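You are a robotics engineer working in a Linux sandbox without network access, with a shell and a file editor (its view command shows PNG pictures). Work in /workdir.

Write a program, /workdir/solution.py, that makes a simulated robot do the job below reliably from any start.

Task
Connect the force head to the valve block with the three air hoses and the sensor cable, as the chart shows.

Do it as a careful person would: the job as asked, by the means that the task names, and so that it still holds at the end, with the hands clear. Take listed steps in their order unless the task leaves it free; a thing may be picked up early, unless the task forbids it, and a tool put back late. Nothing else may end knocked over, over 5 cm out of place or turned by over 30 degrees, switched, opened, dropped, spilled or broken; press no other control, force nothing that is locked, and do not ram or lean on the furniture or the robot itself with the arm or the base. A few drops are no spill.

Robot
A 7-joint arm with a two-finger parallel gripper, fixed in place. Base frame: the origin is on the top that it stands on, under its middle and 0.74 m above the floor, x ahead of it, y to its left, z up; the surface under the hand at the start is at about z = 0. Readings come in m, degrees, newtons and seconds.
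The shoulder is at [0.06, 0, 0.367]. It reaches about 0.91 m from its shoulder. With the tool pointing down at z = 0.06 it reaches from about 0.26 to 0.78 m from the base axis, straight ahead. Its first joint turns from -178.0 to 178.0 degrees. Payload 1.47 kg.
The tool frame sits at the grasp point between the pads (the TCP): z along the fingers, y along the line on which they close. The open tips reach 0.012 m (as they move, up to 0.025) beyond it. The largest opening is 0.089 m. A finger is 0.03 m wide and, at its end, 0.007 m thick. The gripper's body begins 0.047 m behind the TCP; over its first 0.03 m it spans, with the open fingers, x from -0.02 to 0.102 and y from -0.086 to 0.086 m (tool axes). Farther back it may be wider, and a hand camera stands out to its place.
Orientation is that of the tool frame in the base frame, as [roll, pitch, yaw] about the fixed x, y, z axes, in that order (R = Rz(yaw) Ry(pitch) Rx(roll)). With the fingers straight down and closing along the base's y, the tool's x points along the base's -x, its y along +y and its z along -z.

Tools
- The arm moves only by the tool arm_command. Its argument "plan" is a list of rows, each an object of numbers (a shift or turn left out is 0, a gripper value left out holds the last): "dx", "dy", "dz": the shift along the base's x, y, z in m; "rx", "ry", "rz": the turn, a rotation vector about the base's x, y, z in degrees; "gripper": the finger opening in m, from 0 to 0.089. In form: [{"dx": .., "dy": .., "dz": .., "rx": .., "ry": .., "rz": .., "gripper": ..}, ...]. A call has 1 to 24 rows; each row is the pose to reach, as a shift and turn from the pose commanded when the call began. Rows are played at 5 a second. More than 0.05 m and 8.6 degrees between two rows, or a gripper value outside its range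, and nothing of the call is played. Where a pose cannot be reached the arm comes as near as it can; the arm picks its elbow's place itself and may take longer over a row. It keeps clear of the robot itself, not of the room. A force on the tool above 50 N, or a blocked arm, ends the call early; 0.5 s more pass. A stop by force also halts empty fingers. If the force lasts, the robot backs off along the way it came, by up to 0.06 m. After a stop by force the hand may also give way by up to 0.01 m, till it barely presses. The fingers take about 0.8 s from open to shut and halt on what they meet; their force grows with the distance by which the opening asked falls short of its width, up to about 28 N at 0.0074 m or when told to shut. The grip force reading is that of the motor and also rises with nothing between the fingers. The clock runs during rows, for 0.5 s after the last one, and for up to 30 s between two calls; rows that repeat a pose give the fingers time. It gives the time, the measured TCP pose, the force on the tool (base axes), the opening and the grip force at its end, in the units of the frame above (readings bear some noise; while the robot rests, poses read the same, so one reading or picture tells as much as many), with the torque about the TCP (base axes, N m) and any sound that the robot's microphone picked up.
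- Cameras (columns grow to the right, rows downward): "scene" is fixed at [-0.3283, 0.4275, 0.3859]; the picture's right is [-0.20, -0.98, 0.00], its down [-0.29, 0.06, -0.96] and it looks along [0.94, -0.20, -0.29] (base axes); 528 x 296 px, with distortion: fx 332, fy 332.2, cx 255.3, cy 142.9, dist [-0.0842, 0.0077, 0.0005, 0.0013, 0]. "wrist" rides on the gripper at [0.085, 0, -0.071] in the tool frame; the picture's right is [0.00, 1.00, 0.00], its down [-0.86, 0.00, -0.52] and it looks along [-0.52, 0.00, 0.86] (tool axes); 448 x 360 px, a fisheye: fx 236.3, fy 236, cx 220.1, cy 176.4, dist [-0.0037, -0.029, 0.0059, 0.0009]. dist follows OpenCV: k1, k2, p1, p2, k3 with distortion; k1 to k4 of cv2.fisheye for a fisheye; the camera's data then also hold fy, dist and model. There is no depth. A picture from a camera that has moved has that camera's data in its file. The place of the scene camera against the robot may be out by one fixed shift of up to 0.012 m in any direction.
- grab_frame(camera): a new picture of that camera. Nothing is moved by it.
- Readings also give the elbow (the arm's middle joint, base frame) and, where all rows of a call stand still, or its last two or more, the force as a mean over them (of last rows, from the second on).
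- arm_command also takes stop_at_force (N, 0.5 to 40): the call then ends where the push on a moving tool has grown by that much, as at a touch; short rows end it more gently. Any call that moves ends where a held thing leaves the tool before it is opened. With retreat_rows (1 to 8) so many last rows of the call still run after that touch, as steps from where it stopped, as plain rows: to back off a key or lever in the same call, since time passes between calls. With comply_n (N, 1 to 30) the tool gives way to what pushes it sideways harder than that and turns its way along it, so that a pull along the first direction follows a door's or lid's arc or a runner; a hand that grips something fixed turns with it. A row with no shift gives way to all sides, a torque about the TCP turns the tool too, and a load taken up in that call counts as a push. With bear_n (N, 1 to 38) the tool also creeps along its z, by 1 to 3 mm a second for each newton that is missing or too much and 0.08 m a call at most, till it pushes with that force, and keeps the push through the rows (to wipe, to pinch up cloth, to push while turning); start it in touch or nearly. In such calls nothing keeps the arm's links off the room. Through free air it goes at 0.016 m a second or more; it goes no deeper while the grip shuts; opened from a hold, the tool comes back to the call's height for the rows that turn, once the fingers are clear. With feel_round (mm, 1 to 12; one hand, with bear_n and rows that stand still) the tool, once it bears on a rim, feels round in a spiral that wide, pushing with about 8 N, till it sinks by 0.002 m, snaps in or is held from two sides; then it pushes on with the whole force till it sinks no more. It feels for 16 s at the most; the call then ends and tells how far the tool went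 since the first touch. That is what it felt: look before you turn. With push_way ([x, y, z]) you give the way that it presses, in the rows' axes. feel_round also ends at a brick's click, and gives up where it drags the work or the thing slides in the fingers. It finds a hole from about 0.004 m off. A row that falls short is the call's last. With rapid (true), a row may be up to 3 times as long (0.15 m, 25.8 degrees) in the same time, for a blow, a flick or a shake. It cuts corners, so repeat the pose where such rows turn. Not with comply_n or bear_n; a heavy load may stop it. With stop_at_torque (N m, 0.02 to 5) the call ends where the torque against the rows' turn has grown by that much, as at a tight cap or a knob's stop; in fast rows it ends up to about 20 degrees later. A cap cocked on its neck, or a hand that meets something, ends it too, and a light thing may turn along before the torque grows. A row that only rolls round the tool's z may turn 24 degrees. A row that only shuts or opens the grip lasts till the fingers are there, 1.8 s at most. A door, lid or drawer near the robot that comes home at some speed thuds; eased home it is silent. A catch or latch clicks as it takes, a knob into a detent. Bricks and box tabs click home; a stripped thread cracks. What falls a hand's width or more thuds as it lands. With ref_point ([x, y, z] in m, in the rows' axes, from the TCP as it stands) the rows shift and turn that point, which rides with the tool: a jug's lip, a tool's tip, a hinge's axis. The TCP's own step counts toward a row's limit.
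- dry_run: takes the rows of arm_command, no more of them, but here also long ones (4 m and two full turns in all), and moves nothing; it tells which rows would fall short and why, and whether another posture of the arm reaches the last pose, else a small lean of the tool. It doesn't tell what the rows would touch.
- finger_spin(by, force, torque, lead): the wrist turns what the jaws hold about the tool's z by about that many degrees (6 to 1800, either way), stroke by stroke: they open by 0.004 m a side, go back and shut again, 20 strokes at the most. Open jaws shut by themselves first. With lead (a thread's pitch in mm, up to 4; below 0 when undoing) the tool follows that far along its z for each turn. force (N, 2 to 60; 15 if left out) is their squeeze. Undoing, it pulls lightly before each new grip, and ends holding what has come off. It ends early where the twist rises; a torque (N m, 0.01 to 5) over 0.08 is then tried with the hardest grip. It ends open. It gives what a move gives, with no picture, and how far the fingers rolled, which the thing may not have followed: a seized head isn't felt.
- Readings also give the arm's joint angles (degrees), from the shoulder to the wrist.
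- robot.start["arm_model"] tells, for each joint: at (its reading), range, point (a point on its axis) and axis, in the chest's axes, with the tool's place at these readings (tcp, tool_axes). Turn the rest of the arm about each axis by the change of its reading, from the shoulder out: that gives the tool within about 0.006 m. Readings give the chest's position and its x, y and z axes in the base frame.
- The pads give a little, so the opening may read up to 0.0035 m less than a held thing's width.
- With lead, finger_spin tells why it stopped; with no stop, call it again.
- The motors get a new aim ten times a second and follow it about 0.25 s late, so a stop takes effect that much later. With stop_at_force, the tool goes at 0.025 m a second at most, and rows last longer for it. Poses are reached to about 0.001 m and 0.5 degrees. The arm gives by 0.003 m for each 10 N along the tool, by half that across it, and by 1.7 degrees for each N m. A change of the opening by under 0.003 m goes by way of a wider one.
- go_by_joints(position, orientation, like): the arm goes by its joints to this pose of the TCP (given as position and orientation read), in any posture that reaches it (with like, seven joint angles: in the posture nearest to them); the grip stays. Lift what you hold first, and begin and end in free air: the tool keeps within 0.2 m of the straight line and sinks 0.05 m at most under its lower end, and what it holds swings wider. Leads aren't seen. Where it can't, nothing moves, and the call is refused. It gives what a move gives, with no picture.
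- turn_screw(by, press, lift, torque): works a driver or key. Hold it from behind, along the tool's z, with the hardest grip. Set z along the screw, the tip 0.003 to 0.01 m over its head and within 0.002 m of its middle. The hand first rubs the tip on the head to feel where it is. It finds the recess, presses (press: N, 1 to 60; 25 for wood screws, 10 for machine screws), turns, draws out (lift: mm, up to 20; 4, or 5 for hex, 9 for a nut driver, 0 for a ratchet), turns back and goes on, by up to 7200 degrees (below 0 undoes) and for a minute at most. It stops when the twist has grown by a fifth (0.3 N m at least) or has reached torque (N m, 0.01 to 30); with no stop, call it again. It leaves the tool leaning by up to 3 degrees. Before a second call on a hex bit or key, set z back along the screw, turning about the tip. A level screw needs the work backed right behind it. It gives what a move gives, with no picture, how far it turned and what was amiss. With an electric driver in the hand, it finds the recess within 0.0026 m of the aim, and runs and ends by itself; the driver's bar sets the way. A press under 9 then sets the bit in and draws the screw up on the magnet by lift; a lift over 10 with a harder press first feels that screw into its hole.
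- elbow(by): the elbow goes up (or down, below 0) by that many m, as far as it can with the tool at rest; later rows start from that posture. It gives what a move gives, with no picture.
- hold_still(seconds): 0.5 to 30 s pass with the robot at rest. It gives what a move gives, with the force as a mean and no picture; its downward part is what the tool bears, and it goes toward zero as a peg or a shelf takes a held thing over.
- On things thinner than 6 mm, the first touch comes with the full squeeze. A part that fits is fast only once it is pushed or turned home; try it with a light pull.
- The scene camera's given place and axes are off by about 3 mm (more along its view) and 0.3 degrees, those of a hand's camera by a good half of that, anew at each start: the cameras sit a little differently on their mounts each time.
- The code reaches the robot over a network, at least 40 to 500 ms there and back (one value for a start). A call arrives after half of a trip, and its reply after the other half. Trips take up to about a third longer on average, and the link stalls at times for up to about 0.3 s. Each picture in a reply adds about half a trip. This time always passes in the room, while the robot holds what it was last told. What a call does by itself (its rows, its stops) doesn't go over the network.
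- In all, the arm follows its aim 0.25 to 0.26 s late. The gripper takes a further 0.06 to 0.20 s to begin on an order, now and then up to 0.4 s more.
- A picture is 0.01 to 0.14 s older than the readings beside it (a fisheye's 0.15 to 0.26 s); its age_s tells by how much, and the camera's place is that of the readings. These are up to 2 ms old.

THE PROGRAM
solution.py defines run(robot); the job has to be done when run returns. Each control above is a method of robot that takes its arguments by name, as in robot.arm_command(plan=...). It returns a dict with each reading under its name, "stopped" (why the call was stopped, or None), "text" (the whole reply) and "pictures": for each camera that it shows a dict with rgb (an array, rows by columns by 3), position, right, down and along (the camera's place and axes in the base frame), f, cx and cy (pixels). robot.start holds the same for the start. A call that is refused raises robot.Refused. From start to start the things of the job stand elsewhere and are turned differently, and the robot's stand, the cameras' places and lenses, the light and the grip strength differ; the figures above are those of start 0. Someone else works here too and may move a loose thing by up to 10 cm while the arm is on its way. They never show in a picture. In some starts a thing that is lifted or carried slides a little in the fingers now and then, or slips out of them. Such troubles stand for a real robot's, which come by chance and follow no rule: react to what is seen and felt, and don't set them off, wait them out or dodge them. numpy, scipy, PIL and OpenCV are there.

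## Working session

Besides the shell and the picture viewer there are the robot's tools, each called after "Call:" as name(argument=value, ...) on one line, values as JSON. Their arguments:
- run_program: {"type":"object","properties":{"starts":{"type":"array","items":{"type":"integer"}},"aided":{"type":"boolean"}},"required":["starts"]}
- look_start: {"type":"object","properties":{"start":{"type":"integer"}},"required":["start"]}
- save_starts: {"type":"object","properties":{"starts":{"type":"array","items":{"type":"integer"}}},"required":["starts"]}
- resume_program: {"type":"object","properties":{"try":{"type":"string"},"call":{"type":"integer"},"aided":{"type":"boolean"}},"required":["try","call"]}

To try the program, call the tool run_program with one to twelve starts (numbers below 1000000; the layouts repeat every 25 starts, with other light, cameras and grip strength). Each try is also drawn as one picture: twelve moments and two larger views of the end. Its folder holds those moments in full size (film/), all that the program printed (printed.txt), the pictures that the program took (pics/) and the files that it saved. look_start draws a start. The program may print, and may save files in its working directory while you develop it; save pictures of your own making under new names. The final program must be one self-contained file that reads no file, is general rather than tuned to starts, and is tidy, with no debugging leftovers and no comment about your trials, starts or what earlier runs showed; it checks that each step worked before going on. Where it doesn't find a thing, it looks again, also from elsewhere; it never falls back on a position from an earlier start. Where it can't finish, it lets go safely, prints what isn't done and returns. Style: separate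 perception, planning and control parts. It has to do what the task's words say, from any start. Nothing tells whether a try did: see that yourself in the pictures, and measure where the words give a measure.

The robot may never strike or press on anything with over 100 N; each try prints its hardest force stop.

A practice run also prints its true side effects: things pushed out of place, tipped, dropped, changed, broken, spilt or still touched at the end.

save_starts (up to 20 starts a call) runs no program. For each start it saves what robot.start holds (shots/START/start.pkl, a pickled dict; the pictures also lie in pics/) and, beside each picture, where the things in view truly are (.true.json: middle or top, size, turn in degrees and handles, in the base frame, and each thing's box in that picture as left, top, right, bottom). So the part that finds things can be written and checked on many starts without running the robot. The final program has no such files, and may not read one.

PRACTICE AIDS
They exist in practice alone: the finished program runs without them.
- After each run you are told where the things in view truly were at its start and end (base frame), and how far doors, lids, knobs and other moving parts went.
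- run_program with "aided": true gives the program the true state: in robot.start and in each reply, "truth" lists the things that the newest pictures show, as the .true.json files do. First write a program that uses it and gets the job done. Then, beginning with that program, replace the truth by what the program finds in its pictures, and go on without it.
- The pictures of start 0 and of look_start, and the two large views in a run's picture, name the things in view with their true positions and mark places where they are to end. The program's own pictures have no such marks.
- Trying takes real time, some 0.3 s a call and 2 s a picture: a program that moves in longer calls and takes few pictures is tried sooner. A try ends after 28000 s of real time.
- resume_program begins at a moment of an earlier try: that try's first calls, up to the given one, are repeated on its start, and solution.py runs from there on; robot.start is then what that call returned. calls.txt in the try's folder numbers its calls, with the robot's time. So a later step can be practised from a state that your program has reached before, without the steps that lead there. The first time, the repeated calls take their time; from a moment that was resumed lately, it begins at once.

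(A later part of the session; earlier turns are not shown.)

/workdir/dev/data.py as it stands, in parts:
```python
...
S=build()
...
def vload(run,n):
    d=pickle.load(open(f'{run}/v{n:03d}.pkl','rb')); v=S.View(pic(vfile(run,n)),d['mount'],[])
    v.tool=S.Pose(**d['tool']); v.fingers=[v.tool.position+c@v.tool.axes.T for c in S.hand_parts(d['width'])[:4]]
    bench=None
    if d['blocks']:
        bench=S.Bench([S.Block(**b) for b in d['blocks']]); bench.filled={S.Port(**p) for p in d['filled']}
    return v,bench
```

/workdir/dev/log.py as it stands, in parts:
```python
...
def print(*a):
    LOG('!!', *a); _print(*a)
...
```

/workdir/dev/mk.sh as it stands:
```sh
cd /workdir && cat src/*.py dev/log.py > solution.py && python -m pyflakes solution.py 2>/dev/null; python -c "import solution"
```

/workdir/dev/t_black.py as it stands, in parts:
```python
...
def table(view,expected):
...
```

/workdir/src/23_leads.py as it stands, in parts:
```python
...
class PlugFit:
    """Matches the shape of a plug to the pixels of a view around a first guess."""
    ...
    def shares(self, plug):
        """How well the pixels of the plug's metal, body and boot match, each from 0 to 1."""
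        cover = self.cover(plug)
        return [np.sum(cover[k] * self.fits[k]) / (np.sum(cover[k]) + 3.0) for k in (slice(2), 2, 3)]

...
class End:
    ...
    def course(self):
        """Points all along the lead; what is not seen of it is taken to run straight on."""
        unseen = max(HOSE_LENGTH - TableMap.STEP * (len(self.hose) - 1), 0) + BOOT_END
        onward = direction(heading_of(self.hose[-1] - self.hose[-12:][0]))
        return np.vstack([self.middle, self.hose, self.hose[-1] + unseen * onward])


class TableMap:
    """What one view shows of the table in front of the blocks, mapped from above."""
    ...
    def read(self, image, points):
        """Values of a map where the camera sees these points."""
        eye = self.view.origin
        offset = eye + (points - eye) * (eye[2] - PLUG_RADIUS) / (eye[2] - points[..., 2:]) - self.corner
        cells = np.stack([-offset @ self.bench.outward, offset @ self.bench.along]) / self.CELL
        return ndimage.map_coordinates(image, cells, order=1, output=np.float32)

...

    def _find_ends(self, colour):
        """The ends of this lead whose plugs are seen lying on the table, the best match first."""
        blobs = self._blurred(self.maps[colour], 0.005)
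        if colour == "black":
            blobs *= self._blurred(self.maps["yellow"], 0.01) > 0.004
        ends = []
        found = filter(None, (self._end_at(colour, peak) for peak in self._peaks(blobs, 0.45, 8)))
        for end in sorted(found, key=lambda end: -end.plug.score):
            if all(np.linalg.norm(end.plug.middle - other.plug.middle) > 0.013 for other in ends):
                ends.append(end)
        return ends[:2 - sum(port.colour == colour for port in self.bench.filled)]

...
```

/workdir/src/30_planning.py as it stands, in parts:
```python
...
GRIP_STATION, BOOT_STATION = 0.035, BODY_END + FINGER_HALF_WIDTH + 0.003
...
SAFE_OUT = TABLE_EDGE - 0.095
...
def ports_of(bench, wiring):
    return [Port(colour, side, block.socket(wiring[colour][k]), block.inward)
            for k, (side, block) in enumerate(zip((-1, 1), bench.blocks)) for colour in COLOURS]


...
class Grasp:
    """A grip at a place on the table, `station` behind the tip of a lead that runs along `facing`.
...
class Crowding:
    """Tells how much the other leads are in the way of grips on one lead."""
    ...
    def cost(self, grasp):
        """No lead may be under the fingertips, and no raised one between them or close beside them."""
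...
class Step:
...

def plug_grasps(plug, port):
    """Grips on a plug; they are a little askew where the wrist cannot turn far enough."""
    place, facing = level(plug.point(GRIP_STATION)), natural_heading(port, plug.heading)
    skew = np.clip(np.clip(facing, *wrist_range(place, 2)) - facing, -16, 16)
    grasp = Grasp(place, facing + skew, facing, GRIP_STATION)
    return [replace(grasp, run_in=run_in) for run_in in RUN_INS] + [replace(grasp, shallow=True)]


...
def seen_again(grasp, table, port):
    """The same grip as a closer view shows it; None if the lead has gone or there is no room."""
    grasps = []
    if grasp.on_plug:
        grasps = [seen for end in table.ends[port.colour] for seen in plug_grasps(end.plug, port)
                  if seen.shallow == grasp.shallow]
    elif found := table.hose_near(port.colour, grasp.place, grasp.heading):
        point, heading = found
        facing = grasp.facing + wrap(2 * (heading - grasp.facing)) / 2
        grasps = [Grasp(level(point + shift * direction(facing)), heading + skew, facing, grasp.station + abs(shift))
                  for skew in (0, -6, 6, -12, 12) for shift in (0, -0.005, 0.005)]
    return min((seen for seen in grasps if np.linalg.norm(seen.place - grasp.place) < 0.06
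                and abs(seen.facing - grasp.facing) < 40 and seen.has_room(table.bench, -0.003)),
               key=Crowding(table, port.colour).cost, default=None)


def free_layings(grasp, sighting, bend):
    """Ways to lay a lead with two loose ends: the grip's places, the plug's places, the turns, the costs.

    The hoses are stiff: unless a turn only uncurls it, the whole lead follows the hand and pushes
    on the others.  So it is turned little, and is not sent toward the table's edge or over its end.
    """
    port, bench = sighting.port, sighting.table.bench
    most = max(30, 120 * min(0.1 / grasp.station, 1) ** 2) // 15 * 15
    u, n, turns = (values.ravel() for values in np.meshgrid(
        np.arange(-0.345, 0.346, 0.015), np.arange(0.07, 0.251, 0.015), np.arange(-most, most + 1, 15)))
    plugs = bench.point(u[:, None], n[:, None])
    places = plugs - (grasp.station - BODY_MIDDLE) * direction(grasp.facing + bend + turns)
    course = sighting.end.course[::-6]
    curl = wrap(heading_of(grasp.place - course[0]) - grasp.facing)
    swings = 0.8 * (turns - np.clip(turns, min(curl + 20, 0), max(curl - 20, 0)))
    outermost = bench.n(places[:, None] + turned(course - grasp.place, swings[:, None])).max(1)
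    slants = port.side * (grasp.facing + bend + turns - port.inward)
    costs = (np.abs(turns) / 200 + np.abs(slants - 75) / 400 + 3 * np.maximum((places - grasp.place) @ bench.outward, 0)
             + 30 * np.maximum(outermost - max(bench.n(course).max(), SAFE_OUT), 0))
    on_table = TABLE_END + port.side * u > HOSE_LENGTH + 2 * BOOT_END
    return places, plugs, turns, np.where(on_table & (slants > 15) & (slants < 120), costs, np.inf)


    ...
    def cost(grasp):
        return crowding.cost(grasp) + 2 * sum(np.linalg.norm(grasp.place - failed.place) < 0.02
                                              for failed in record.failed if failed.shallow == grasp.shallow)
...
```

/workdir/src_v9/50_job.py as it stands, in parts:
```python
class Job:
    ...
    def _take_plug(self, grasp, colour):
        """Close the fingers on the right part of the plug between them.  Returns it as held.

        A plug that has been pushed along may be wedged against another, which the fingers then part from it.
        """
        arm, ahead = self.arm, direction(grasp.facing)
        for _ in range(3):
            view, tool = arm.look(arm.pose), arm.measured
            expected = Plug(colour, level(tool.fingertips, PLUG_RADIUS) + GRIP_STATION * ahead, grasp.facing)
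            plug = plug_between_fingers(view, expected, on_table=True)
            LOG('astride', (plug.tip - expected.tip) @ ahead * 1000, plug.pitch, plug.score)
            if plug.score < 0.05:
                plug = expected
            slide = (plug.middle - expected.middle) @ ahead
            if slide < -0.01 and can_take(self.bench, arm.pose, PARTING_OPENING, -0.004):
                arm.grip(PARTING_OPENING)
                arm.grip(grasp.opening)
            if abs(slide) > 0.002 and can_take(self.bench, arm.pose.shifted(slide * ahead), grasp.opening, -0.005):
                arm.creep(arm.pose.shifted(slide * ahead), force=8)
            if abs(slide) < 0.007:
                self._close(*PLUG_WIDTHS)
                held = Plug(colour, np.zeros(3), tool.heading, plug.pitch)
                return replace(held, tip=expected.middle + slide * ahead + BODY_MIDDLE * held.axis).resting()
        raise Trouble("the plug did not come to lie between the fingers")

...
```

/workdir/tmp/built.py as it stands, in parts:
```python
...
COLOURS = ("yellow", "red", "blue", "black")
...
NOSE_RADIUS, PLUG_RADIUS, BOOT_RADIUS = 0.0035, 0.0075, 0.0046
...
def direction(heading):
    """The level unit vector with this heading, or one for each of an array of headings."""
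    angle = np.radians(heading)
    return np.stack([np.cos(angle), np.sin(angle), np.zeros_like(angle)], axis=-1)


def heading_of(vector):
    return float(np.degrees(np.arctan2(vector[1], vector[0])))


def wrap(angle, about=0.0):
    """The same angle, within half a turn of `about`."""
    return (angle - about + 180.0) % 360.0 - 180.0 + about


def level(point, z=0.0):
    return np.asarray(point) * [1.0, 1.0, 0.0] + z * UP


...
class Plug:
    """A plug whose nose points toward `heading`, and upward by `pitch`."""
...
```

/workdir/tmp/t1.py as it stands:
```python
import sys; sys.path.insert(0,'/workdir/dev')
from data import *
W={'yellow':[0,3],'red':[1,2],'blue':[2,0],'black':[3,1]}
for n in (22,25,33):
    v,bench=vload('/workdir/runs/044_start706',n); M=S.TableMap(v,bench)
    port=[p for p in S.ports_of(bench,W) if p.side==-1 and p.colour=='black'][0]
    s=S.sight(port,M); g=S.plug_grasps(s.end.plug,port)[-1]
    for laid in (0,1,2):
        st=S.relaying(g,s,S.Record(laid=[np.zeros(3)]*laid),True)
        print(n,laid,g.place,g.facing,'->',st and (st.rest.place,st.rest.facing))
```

View /workdir/tmp/m.png

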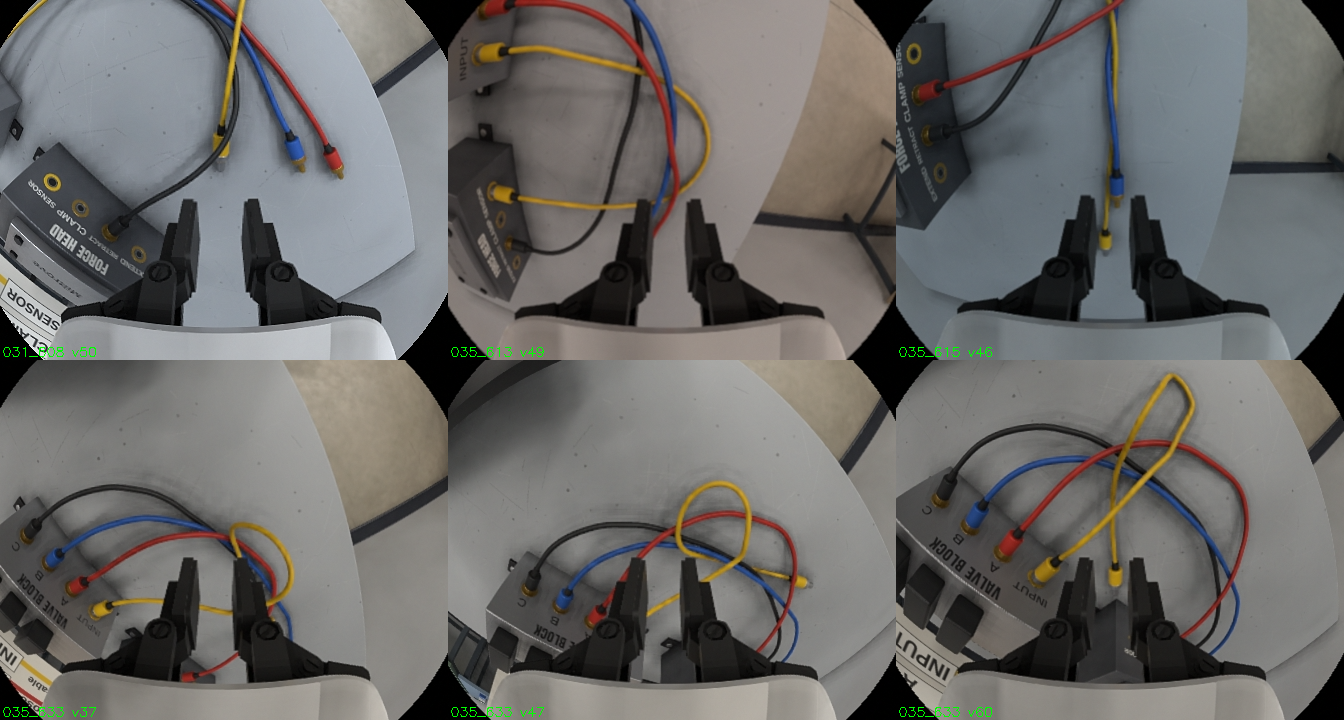

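```bash
cd /workdir && python - <<'E'
p='src/23_leads.py'; s=open(p).read()
old='''    def _find_ends(self, colour):
'''
new='''    def plugs_near(self, expected):
        """The plugs seen near an expected one, or else that one if it shows wherever no other lead hides it."""
        plugs = [end.plug for end in self.ends[expected.colour]
                 if np.linalg.norm(end.plug.middle - expected.middle) < 0.06]
        hidden = np.any([self.fits[other] > 0.5 for other in COLOURS if other != expected.colour], axis=0)
        _, body, _ = PlugFit(self.view, self.fits, self.usable & ~hidden, expected, 0.05).shares(expected)
        return plugs or ([expected] if body > 0.55 else [])

    def _find_ends(self, colour):
'''
assert s.count(old)==1; s=s.replace(old,new); open(p,'w').write(s)
p='src/30_planning.py'; s=open(p).read()
old='''        grasps = [seen for end in table.ends[port.colour] for seen in plug_grasps(end.plug, port)
                  if seen.shallow == grasp.shallow]
'''
new='''        grasps = [seen for plug in table.plugs_near(plug_under(port.colour, grasp.place, grasp.facing))
                  for seen in plug_grasps(plug, port) if seen.shallow == grasp.shallow]
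'''
assert old in s; s=s.replace(old,new)
old='''def plug_grasps(plug, port):
'''
new='''def plug_under(colour, place, facing):
    """The plug on the table that a grip at this place is right for."""
    return Plug(colour, level(place, PLUG_RADIUS) + GRIP_STATION * direction(facing), facing)


def plug_grasps(plug, port):
'''
s=s.replace(old,new)
old='''    curl = wrap(heading_of(grasp.place - course[0]) - grasp.facing)
'''
new='''    chord = heading_of(grasp.place - course[0])
    curl = wrap(chord - grasp.facing)
'''
assert old in s; s=s.replace(old,new)
old='''             + 30 * np.maximum(outermost - max(bench.n(course).max(), SAFE_OUT), 0))
'''
new='''             + 30 * np.maximum(outermost - max(bench.n(course).max(), SAFE_OUT), 0)
             + 8 * grasp.on_plug * np.maximum((grasp.place - places) @ direction(chord), 0))
'''
assert old in s; s=s.replace(old,new)
open(p,'w').write(s)
p='src/50_job.py'; s=open(p).read()
old='''            expected = Plug(colour, level(tool.fingertips, PLUG_RADIUS) + GRIP_STATION * ahead, grasp.facing)
'''
new='''            expected = plug_under(colour, tool.fingertips, grasp.facing)
'''
assert old in s; s=s.replace(old,new); open(p,'w').write(s)
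E
python tmp/t1.py
cat > tmp/t2.py <<'E'
import sys; sys.path.insert(0,'/workdir/dev')
import data
from data import *
W={'yellow':[0,3],'red':[1,2],'blue':[2,0],'black':[3,1]}
for run,n,col,side,g in (('046_start706',19,'black',-1,(0.347,0.240,-242)),('046_start706',21,'black',-1,(0.347,0.240,-241)),('031_start608',50,'yellow',1,(0.489,0.421,5))):
    data.vfile=(lambda r,n: sorted(glob.glob(f'{r}/pics/*_wrist.png'))[n-(1 if '046' in r else 0)])
    v,bench=data.vload('/workdir/runs/'+run,n); M=S.TableMap(v,bench)
    port=[p for p in S.ports_of(bench,W) if p.side==side and p.colour==col][0]
    for d in ((0,0),(0.004,0),(0,0.004),(0.01,0.01),(-0.02,0.02),(0.03,0),(0,-0.03)):
        G=S.Grasp(np.array([g[0]+d[0],g[1]+d[1],0]),g[2],g[2],S.GRIP_STATION)
        r=S.seen_again(G,M,port); print(run,n,d,r and (r.place,r.run_in,S.Crowding(M,col).cost(r)))
E
python tmp/t2.py
```

```text
22 0 [0.4343 0.3083 0.    ] -311.2146739933025 -> (array([0.3889, 0.3377, 0.    ]), np.float64(-206.21467399330248))
22 1 [0.4343 0.3083 0.    ] -311.2146739933025 -> (array([0.3889, 0.3377, 0.    ]), np.float64(-206.21467399330248))
22 2 [0.4343 0.3083 0.    ] -311.2146739933025 -> (array([0.3889, 0.3377, 0.    ]), np.float64(-206.21467399330248))
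25 0 [0.42   0.2301 0.    ] -258.9194789435606 -> (array([0.329 , 0.2183, 0.    ]), np.float64(-198.9194789435606))
25 1 [0.42   0.2301 0.    ] -258.9194789435606 -> (array([0.329 , 0.2333, 0.    ]), np.float64(-198.9194789435606))
25 2 [0.42   0.2301 0.    ] -258.9194789435606 -> (array([0.314 , 0.2333, 0.    ]), np.float64(-198.9194789435606))
33 0 [0.4195 0.2291 0.    ] -258.4243765377272 -> (array([0.284 , 0.2184, 0.    ]), np.float64(-198.4243765377272))
33 1 [0.4195 0.2291 0.    ] -258.4243765377272 -> (array([0.284 , 0.2334, 0.    ]), np.float64(-198.4243765377272))
33 2 [0.4195 0.2291 0.    ] -258.4243765377272 -> (array([0.269 , 0.2334, 0.    ]), np.float64(-198.4243765377272))
046_start706 19 (0, 0) (array([0.347, 0.24 , 0.   ]), 0.05, np.float32(0.45))
046_start706 19 (0.004, 0) (array([0.351, 0.24 , 0.   ]), 0.05, np.float32(0.45))
046_start706 19 (0, 0.004) (array([0.347, 0.244, 0.   ]), 0.04, np.float32(0.39))
046_start706 19 (0.01, 0.01) None
046_start706 19 (-0.02, 0.02) None
046_start706 19 (0.03, 0) None
046_start706 19 (0, -0.03) None
046_start706 21 (0, 0) (array([0.347, 0.24 , 0.   ]), 0.05, np.float32(0.45))
046_start706 21 (0.004, 0) (array([0.351, 0.24 , 0.   ]), 0.05, np.float32(0.45))
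046_start706 21 (0, 0.004) (array([0.347, 0.244, 0.   ]), 0.04, np.float32(0.39000002))
046_start706 21 (0.01, 0.01) None
046_start706 21 (-0.02, 0.02) None
046_start706 21 (0.03, 0) None
046_start706 21 (0, -0.03) None
031_start608 50 (0, 0) (array([0.489, 0.421, 0.   ]), 0.05, np.float32(0.47389254))
031_start608 50 (0.004, 0) (array([0.493, 0.421, 0.   ]), 0.05, np.float32(0.45001173))
031_start608 50 (0, 0.004) (array([0.489, 0.425, 0.   ]), 0.05, np.float32(0.45010725))
031_start608 50 (0.01, 0.01) None
031_start608 50 (-0.02, 0.02) None
031_start608 50 (0.03, 0) None
031_start608 50 (0, -0.03) None
```

```bash
cd /workdir && cp -r src src_v10 && sh dev/mk.sh && python -m py_compile solution.py
```

```text
(no output)
```

Call:
run_program(starts=[710,712,713,715,716,717,718,719,720,721,722,723])

```text
start 710: the program ran to its end; ended at 1428 s after 677 calls; force stops 0; side effects: none; picture: runs/047_start710/film.png
truly, at the start (base frame, m): red air hose middle [0.557, 0.308, 0.004]; red coupling middle [0.815, 0.325, 0.007], turned 90.0 degrees; red coupling middle [0.3, 0.292, 0.007], turned 89.0 degrees; blue air hose middle [0.382, 0.239, 0.004]; blue coupling middle [0.639, 0.228, 0.008], turned 174.0 degrees; blue coupling middle [0.124, 0.239, 0.007], turned 85.0 degrees; yellow sensor cable middle [0.552, 0.228, 0.003]; yellow connector middle [0.804, 0.284, 0.007], turned 97.0 degrees; yellow connector middle [0.3, 0.174, 0.007], turned 95.0 degrees; black air hose middle [0.415, 0.131, 0.004]; black coupling middle [0.157, 0.11, 0.007], turned 90.0 degrees
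truly, at the end (base frame, m): red air hose middle [0.463, 0.242, 0.028]; red coupling middle [0.588, 0.118, 0.054], turned -160.0 degrees; red coupling middle [0.361, 0.117, 0.055], turned 89.0 degrees; blue air hose middle [0.451, 0.253, 0.02]; blue coupling middle [0.653, 0.18, 0.008], turned -132.0 degrees; blue coupling middle [0.319, 0.117, 0.055], turned 179.0 degrees; yellow sensor cable middle [0.468, 0.241, 0.028]; yellow connector middle [0.547, 0.117, 0.054], turned -112.0 degrees; yellow connector middle [0.403, 0.117, 0.055], turned 52.0 degrees; black air hose middle [0.465, 0.209, 0.039]; black coupling middle [0.631, 0.117, 0.055], turned -180.0 degrees; black coupling middle [0.278, 0.117, 0.055], turned 178.0 degrees
Trouble with the red lead's plug on the near block: a move was stopped: stopped in row 8: the held thing left the tool; the commanded pose is now the measured one.
Trouble with the blue lead's plug on the far block: the fingers did not close on it alone.
Trouble with the blue lead's plug on the far block: the lead caught on something.
Trouble with the blue lead's plug on the far block: the fingers came down on something.
Trouble with the blue lead's plug on the far block: it cannot be taken where it was seen.
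Trouble with the blue lead's plug on the far block: the fingers did not close on it alone.
Trouble with the blue lead's plug on the far block: the fingers came down on something.
Trouble with the blue lead's plug on the far block: the fingers came down on something.
Trouble with the blue lead's plug on the far block: the fingers came down on something.
Trouble with the blue lead's plug on the far block: it cannot be taken where it was seen.
Trouble with the blue lead's plug on the far block: the fingers did not close on it alone.
Trouble with the blue lead's plug on the far block: the fingers came down on something.
Trouble with the blue lead's plug on the far block: the fingers did not close on it alone.
Trouble with the blue lead's plug on the far block: the lead caught on something.
Trouble with the blue lead's plug on the far block: the fingers came down on something.
Trouble with the blue lead's plug on the far block: the fingers came down on something.
Trouble with the blue lead's plug on the far block: the lead caught on something.
Trouble with the blue lead's plug on the far block: the fingers came down on something.
Trouble with the blue lead's plug on the far block: the lead caught on something.
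Trouble with the blue lead's plug on the far block: the fingers did not close on it alone.
Trouble with the blue lead's plug on the far block: it cannot be taken where it was seen.
Trouble with the blue lead's plug on the far block: the fingers came down on something.
Trouble with the blue lead's plug on the far block: the fingers came down on something.
Trouble with the blue lead's plug on the far block: it cannot be taken where it was seen.
Not done: the blue lead's plug on the far block

start 712: the program ran to its end; ended at 732 s after 304 calls; force stops 0; side effects: none; picture: runs/047_start712/film.png
truly, at the start (base frame, m): red air hose middle [0.364, 0.275, 0.005]; red coupling middle [0.617, 0.223, 0.007], turned -101.0 degrees; red coupling middle [0.113, 0.334, 0.007], turned 78.0 degrees; blue air hose middle [0.398, 0.294, 0.004]; blue coupling middle [0.653, 0.317, 0.007], turned 83.0 degrees; blue coupling middle [0.144, 0.248, 0.007], turned 91.0 degrees; yellow sensor cable middle [0.526, 0.154, 0.003]; yellow connector middle [0.784, 0.169, 0.007], turned 91.0 degrees; yellow connector middle [0.269, 0.14, 0.007], turned 91.0 degrees; black air hose middle [0.509, 0.265, 0.006]; black coupling middle [0.763, 0.307, 0.007], turned 22.0 degrees; black coupling middle [0.258, 0.206, 0.007], turned 105.0 degrees
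truly, at the end (base frame, m): red air hose middle [0.473, 0.241, 0.029]; red coupling middle [0.589, 0.117, 0.055], turned 1.0 degrees; red coupling middle [0.361, 0.117, 0.055], turned 1.0 degrees; blue air hose middle [0.495, 0.218, 0.048]; blue coupling middle [0.672, 0.117, 0.055], turned 2.0 degrees; blue coupling middle [0.319, 0.117, 0.055], turned -1.0 degrees; yellow sensor cable middle [0.489, 0.246, 0.029]; yellow connector middle [0.547, 0.117, 0.055], turned 175.0 degrees; yellow connector middle [0.403, 0.118, 0.055], turned -179.0 degrees; black air hose middle [0.452, 0.219, 0.041]; black coupling middle [0.63, 0.117, 0.055], turned 61.0 degrees; black coupling middle [0.277, 0.117, 0.055], turned 65.0 degrees
Trouble with the yellow lead's plug on the near block: the fingers came down on something.
Trouble with the black lead's plug on the far block: the fingers came down on something.
Trouble with the blue lead's plug on the far block: the plug did not come to lie between the fingers.
Done: all four leads are connected as the chart shows.

start 713: the program ran to its end; ended at 657 s after 314 calls; force stops 0; side effects: none; picture: runs/047_start713/film.png
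truly, at the start (base frame, m): red air hose middle [0.404, 0.287, 0.006]; red coupling middle [0.655, 0.345, 0.007], turned 84.0 degrees; red coupling middle [0.159, 0.206, 0.008], turned -158.0 degrees; blue air hose middle [0.395, 0.278, 0.005]; blue coupling middle [0.623, 0.372, 0.008], turned -55.0 degrees; blue coupling middle [0.146, 0.292, 0.007], turned 74.0 degrees; yellow sensor cable middle [0.581, 0.151, 0.003]; yellow connector middle [0.836, 0.12, 0.007], turned 86.0 degrees; yellow connector middle [0.326, 0.181, 0.007], turned 88.0 degrees; black air hose middle [0.492, 0.155, 0.005]; black coupling middle [0.745, 0.191, 0.007], turned 114.0 degrees; black coupling middle [0.235, 0.161, 0.007], turned 76.0 degrees
truly, at the end (base frame, m): red air hose middle [0.478, 0.242, 0.033]; red coupling middle [0.589, 0.118, 0.055], turned 1.0 degrees; red coupling middle [0.361, 0.117, 0.055], turned 0.0 degrees; blue air hose middle [0.494, 0.218, 0.043]; blue coupling middle [0.672, 0.118, 0.055], turned -2.0 degrees; blue coupling middle [0.319, 0.118, 0.054], turned -81.0 degrees; yellow sensor cable middle [0.479, 0.248, 0.025]; yellow connector middle [0.547, 0.117, 0.055], turned 177.0 degrees; yellow connector middle [0.403, 0.117, 0.055], turned -148.0 degrees; black air hose middle [0.453, 0.218, 0.042]; black coupling middle [0.63, 0.117, 0.055], turned 163.0 degrees; black coupling middle [0.277, 0.117, 0.055], turned 130.0 degrees
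Done: all four leads are connected as the chart shows.

start 715: the program ran to its end; ended at 561 s after 257 calls; force stops 0; side effects: none; picture: runs/047_start715/film.png
truly, at the start (base frame, m): red air hose middle [0.404, 0.309, 0.004]; red coupling middle [0.655, 0.37, 0.007], turned 102.0 degrees; red coupling middle [0.153, 0.247, 0.007], turned 101.0 degrees; blue air hose middle [0.556, 0.262, 0.007]; blue coupling middle [0.807, 0.311, 0.007], turned 79.0 degrees; blue coupling middle [0.32, 0.162, 0.008], turned -151.0 degrees; yellow sensor cable middle [0.58, 0.265, 0.003]; yellow connector middle [0.836, 0.251, 0.007], turned 87.0 degrees; yellow connector middle [0.325, 0.248, 0.007], turned 103.0 degrees; black air hose middle [0.567, 0.219, 0.004]; black coupling middle [0.825, 0.223, 0.007], turned 88.0 degrees; black coupling middle [0.31, 0.229, 0.007], turned 80.0 degrees
truly, at the end (base frame, m): red air hose middle [0.473, 0.243, 0.037]; red coupling middle [0.589, 0.117, 0.055], turned 0.0 degrees; red coupling middle [0.361, 0.117, 0.055], turned 1.0 degrees; blue air hose middle [0.501, 0.219, 0.038]; blue coupling middle [0.673, 0.117, 0.055], turned 164.0 degrees; blue coupling middle [0.32, 0.117, 0.055], turned 110.0 degrees; yellow sensor cable middle [0.492, 0.241, 0.032]; yellow connector middle [0.547, 0.117, 0.055], turned 1.0 degrees; yellow connector middle [0.403, 0.117, 0.055], turned 0.0 degrees; black air hose middle [0.454, 0.216, 0.033]; black coupling middle [0.631, 0.117, 0.055], turned -28.0 degrees; black coupling middle [0.277, 0.117, 0.055], turned 59.0 degrees
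Done: all four leads are connected as the chart shows.

start 716: the program ran to its end; ended at 555 s after 248 calls; force stops 0; side effects: none; picture: runs/047_start716/film.png
truly, at the start (base frame, m): red air hose middle [0.389, 0.326, 0.004]; red coupling middle [0.647, 0.332, 0.007], turned 88.0 degrees; red coupling middle [0.131, 0.32, 0.007], turned 87.0 degrees; blue air hose middle [0.519, 0.278, 0.004]; blue coupling middle [0.776, 0.251, 0.007], turned 81.0 degrees; blue coupling middle [0.262, 0.303, 0.007], turned 79.0 degrees; yellow sensor cable middle [0.547, 0.168, 0.003]; yellow connector middle [0.805, 0.173, 0.007], turned 89.0 degrees; yellow connector middle [0.289, 0.164, 0.007], turned 89.0 degrees; black air hose middle [0.492, 0.212, 0.004]; black coupling middle [0.75, 0.205, 0.007], turned 84.0 degrees; black coupling middle [0.234, 0.221, 0.007], turned 84.0 degrees
truly, at the end (base frame, m): red air hose middle [0.474, 0.243, 0.031]; red coupling middle [0.589, 0.117, 0.055], turned 179.0 degrees; red coupling middle [0.361, 0.117, 0.055], turned 85.0 degrees; blue air hose middle [0.496, 0.218, 0.044]; blue coupling middle [0.673, 0.117, 0.055], turned 126.0 degrees; blue coupling middle [0.319, 0.117, 0.055], turned 68.0 degrees; yellow sensor cable middle [0.475, 0.247, 0.028]; yellow connector middle [0.547, 0.117, 0.055], turned 1.0 degrees; yellow connector middle [0.403, 0.117, 0.055], turned 0.0 degrees; black air hose middle [0.453, 0.217, 0.033]; black coupling middle [0.63, 0.117, 0.055], turned 179.0 degrees; black coupling middle [0.277, 0.117, 0.055], turned 56.0 degrees
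Done: all four leads are connected as the chart shows.

start 717: the program ran to its end; ended at 774 s after 352 calls; force stops 0; side effects: none; picture: runs/047_start717/film.png
truly, at the start (base frame, m): red air hose middle [0.386, 0.227, 0.004]; red coupling middle [0.644, 0.227, 0.007], turned 88.0 degrees; red coupling middle [0.129, 0.225, 0.007], turned 89.0 degrees; blue air hose middle [0.552, 0.297, 0.004]; blue coupling middle [0.804, 0.349, 0.007], turned 99.0 degrees; blue coupling middle [0.296, 0.271, 0.007], turned 82.0 degrees; yellow sensor cable middle [0.574, 0.183, 0.003]; yellow connector middle [0.828, 0.227, 0.007], turned 95.0 degrees; yellow connector middle [0.32, 0.148, 0.007], turned 98.0 degrees; black air hose middle [0.488, 0.199, 0.005]; black coupling middle [0.739, 0.168, 0.008], turned 161.0 degrees; black coupling middle [0.237, 0.156, 0.007], turned 105.0 degrees
truly, at the end (base frame, m): red air hose middle [0.471, 0.242, 0.028]; red coupling middle [0.589, 0.118, 0.055], turned -176.0 degrees; red coupling middle [0.361, 0.117, 0.055], turned 98.0 degrees; blue air hose middle [0.492, 0.217, 0.03]; blue coupling middle [0.672, 0.117, 0.055], turned -29.0 degrees; blue coupling middle [0.319, 0.117, 0.055], turned 56.0 degrees; yellow sensor cable middle [0.476, 0.235, 0.032]; yellow connector middle [0.547, 0.117, 0.055], turned 68.0 degrees; yellow connector middle [0.403, 0.117, 0.055], turned 0.0 degrees; black air hose middle [0.453, 0.214, 0.028]; black coupling middle [0.63, 0.117, 0.055], turned -165.0 degrees; black coupling middle [0.277, 0.117, 0.055], turned 83.0 degrees
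Trouble with the yellow lead's plug on the far block: the fingers did not close on it alone.
Done: all four leads are connected as the chart shows.

start 718: the program ran to its end; ended at 675 s after 297 calls; force stops 0; side effects: none; picture: runs/047_start718/film.png
truly, at the start (base frame, m): red air hose middle [0.4, 0.282, 0.005]; red coupling middle [0.654, 0.24, 0.008], turned 171.0 degrees; red coupling middle [0.144, 0.318, 0.007], turned 77.0 degrees; blue air hose middle [0.441, 0.333, 0.004]; blue coupling middle [0.698, 0.308, 0.007], turned 81.0 degrees; blue coupling middle [0.184, 0.357, 0.007], turned 80.0 degrees; yellow sensor cable middle [0.581, 0.238, 0.006]; yellow connector middle [0.821, 0.251, 0.007], turned 81.0 degrees; black air hose middle [0.427, 0.185, 0.004]; black coupling middle [0.681, 0.143, 0.007], turned 73.0 degrees; black coupling middle [0.172, 0.229, 0.007], turned 74.0 degrees
truly, at the end (base frame, m): red air hose middle [0.474, 0.242, 0.029]; red coupling middle [0.589, 0.117, 0.055], turned -178.0 degrees; red coupling middle [0.361, 0.117, 0.055], turned 95.0 degrees; blue air hose middle [0.496, 0.218, 0.044]; blue coupling middle [0.673, 0.117, 0.055], turned 38.0 degrees; blue coupling middle [0.319, 0.117, 0.055], turned 57.0 degrees; yellow sensor cable middle [0.47, 0.249, 0.028]; yellow connector middle [0.547, 0.117, 0.055], turned 2.0 degrees; yellow connector middle [0.403, 0.117, 0.055], turned 0.0 degrees; black air hose middle [0.454, 0.216, 0.031]; black coupling middle [0.63, 0.117, 0.055], turned 147.0 degrees; black coupling middle [0.277, 0.117, 0.055], turned 80.0 degrees
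Trouble with the yellow lead's plug on the near block: the fingers came down on something.
Done: all four leads are connected as the chart shows.

start 719: the program ran to its end; ended at 681 s after 307 calls; force stops 0; side effects: none; picture: runs/047_start719/film.png
truly, at the start (base frame, m): red air hose middle [0.4, 0.324, 0.004]; red coupling middle [0.654, 0.283, 0.007], turned 62.0 degrees; red coupling middle [0.145, 0.366, 0.007], turned 76.0 degrees; blue air hose middle [0.386, 0.275, 0.005]; blue coupling middle [0.639, 0.316, 0.008], turned -164.0 degrees; blue coupling middle [0.128, 0.268, 0.007], turned 75.0 degrees; yellow sensor cable middle [0.559, 0.236, 0.003]; yellow connector middle [0.809, 0.301, 0.007], turned 98.0 degrees; yellow connector middle [0.309, 0.177, 0.007], turned 99.0 degrees; black air hose middle [0.516, 0.243, 0.005]; black coupling middle [0.773, 0.242, 0.007], turned 93.0 degrees; black coupling middle [0.258, 0.236, 0.007], turned 85.0 degrees
truly, at the end (base frame, m): red air hose middle [0.474, 0.243, 0.036]; red coupling middle [0.589, 0.118, 0.055], turned 177.0 degrees; red coupling middle [0.361, 0.117, 0.055], turned 138.0 degrees; blue air hose middle [0.496, 0.216, 0.036]; blue coupling middle [0.673, 0.117, 0.055], turned 135.0 degrees; blue coupling middle [0.319, 0.117, 0.055], turned 120.0 degrees; yellow sensor cable middle [0.49, 0.246, 0.027]; yellow connector middle [0.547, 0.117, 0.055], turned 180.0 degrees; yellow connector middle [0.403, 0.117, 0.055], turned 105.0 degrees; black air hose middle [0.453, 0.218, 0.037]; black coupling middle [0.63, 0.118, 0.055], turned 151.0 degrees; black coupling middle [0.277, 0.117, 0.055], turned 74.0 degrees
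Done: all four leads are connected as the chart shows.

start 720: the program ran to its end; ended at 599 s after 275 calls; force stops 0; side effects: none; picture: runs/047_start720/film.png
truly, at the start (base frame, m): red air hose middle [0.384, 0.244, 0.004]; red coupling middle [0.642, 0.246, 0.007], turned 84.0 degrees; red coupling middle [0.126, 0.245, 0.007], turned 83.0 degrees; blue air hose middle [0.455, 0.31, 0.004]; blue coupling middle [0.711, 0.283, 0.007], turned 81.0 degrees; blue coupling middle [0.198, 0.336, 0.007], turned 79.0 degrees; yellow sensor cable middle [0.555, 0.224, 0.003]; yellow connector middle [0.813, 0.226, 0.007], turned 87.0 degrees; yellow connector middle [0.297, 0.218, 0.007], turned 89.0 degrees; black air hose middle [0.564, 0.173, 0.004]; black coupling middle [0.822, 0.184, 0.007], turned 88.0 degrees; black coupling middle [0.306, 0.162, 0.007], turned 88.0 degrees
truly, at the end (base frame, m): red air hose middle [0.475, 0.241, 0.029]; red coupling middle [0.589, 0.117, 0.055], turned 177.0 degrees; red coupling middle [0.361, 0.117, 0.055], turned 101.0 degrees; blue air hose middle [0.496, 0.216, 0.033]; blue coupling middle [0.673, 0.117, 0.055], turned 173.0 degrees; blue coupling middle [0.319, 0.117, 0.055], turned 92.0 degrees; yellow sensor cable middle [0.474, 0.249, 0.03]; yellow connector middle [0.547, 0.117, 0.055], turned 144.0 degrees; yellow connector middle [0.403, 0.117, 0.055], turned -39.0 degrees; black air hose middle [0.454, 0.217, 0.032]; black coupling middle [0.631, 0.117, 0.055], turned -179.0 degrees; black coupling middle [0.277, 0.117, 0.055], turned 179.0 degrees
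Done: all four leads are connected as the chart shows.

start 721: the program ran to its end; ended at 581 s after 271 calls; force stops 0; side effects: none; picture: runs/047_start721/film.png
truly, at the start (base frame, m): red air hose middle [0.47, 0.361, 0.004]; red coupling middle [0.728, 0.355, 0.007], turned 85.0 degrees; red coupling middle [0.212, 0.367, 0.007], turned 84.0 degrees; blue air hose middle [0.565, 0.295, 0.004]; blue coupling middle [0.822, 0.281, 0.007], turned 84.0 degrees; blue coupling middle [0.307, 0.307, 0.007], turned 82.0 degrees; yellow sensor cable middle [0.546, 0.161, 0.003]; yellow connector middle [0.803, 0.172, 0.007], turned 89.0 degrees; yellow connector middle [0.288, 0.155, 0.007], turned 91.0 degrees; black air hose middle [0.463, 0.19, 0.005]; black coupling middle [0.716, 0.141, 0.008], turned 165.0 degrees; black coupling middle [0.207, 0.228, 0.007], turned 75.0 degrees
truly, at the end (base frame, m): red air hose middle [0.476, 0.244, 0.037]; red coupling middle [0.589, 0.117, 0.055], turned 161.0 degrees; red coupling middle [0.361, 0.117, 0.055], turned 121.0 degrees; blue air hose middle [0.495, 0.218, 0.04]; blue coupling middle [0.672, 0.117, 0.055], turned 47.0 degrees; blue coupling middle [0.319, 0.117, 0.055], turned 122.0 degrees; yellow sensor cable middle [0.482, 0.244, 0.025]; yellow connector middle [0.547, 0.117, 0.055], turned 180.0 degrees; yellow connector middle [0.403, 0.117, 0.055], turned -119.0 degrees; black air hose middle [0.452, 0.218, 0.038]; black coupling middle [0.63, 0.118, 0.055], turned 23.0 degrees; black coupling middle [0.277, 0.117, 0.055], turned 1.0 degrees
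Done: all four leads are connected as the chart shows.

start 722: the program ran to its end; ended at 775 s after 308 calls; force stops 0; side effects: none; picture: runs/047_start722/film.png
truly, at the start (base frame, m): red air hose middle [0.448, 0.357, 0.004]; red coupling middle [0.705, 0.371, 0.007], turned 88.0 degrees; red coupling middle [0.19, 0.342, 0.007], turned 88.0 degrees; blue air hose middle [0.522, 0.311, 0.004]; blue coupling middle [0.779, 0.289, 0.007], turned 80.0 degrees; blue coupling middle [0.265, 0.329, 0.007], turned 82.0 degrees; yellow sensor cable middle [0.513, 0.199, 0.003]; yellow connector middle [0.763, 0.145, 0.007], turned 85.0 degrees; yellow connector middle [0.262, 0.254, 0.007], turned 86.0 degrees; black air hose middle [0.551, 0.205, 0.005]; black coupling middle [0.808, 0.215, 0.007], turned 74.0 degrees; black coupling middle [0.294, 0.194, 0.007], turned 81.0 degrees
truly, at the end (base frame, m): red air hose middle [0.471, 0.242, 0.029]; red coupling middle [0.589, 0.118, 0.055], turned -168.0 degrees; red coupling middle [0.361, 0.117, 0.055], turned 121.0 degrees; blue air hose middle [0.496, 0.218, 0.044]; blue coupling middle [0.672, 0.117, 0.055], turned 76.0 degrees; blue coupling middle [0.319, 0.117, 0.055], turned 128.0 degrees; yellow sensor cable middle [0.491, 0.242, 0.028]; yellow connector middle [0.547, 0.117, 0.055], turned 179.0 degrees; yellow connector middle [0.403, 0.117, 0.055], turned 120.0 degrees; black air hose middle [0.463, 0.205, 0.043]; black coupling middle [0.63, 0.118, 0.055], turned -179.0 degrees; black coupling middle [0.277, 0.117, 0.055], turned -33.0 degrees
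Trouble with the black lead's plug on the near block: a move was stopped: stopped in row 8: the held thing left the tool; the commanded pose is now the measured one.
Done: all four leads are connected as the chart shows.

start 723: the program ran to its end; ended at 553 s after 264 calls; force stops 0; side effects: none; picture: runs/047_start723/film.png
truly, at the start (base frame, m): red air hose middle [0.403, 0.367, 0.004]; red coupling middle [0.661, 0.365, 0.007], turned 86.0 degrees; red coupling middle [0.145, 0.368, 0.007], turned 85.0 degrees; blue air hose middle [0.547, 0.218, 0.004]; blue coupling middle [0.798, 0.169, 0.007], turned 83.0 degrees; blue coupling middle [0.303, 0.299, 0.007], turned 63.0 degrees; yellow sensor cable middle [0.47, 0.204, 0.003]; yellow connector middle [0.723, 0.154, 0.007], turned 76.0 degrees; yellow connector middle [0.217, 0.255, 0.007], turned 78.0 degrees; black air hose middle [0.581, 0.274, 0.005]; black coupling middle [0.83, 0.301, 0.007], turned 76.0 degrees; black coupling middle [0.368, 0.147, 0.008], turned -132.0 degrees
truly, at the end (base frame, m): red air hose middle [0.478, 0.241, 0.028]; red coupling middle [0.589, 0.117, 0.055], turned -2.0 degrees; red coupling middle [0.361, 0.117, 0.055], turned 58.0 degrees; blue air hose middle [0.495, 0.216, 0.034]; blue coupling middle [0.673, 0.117, 0.055], turned 180.0 degrees; blue coupling middle [0.319, 0.117, 0.055], turned 50.0 degrees; yellow sensor cable middle [0.468, 0.249, 0.03]; yellow connector middle [0.547, 0.117, 0.055], turned 177.0 degrees; yellow connector middle [0.403, 0.117, 0.055], turned -179.0 degrees; black air hose middle [0.453, 0.216, 0.03]; black coupling middle [0.63, 0.117, 0.055], turned -178.0 degrees; black coupling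 middle [0.277, 0.117, 0.055], turned 42.0 degrees
Done: all four leads are connected as the chart shows.
```

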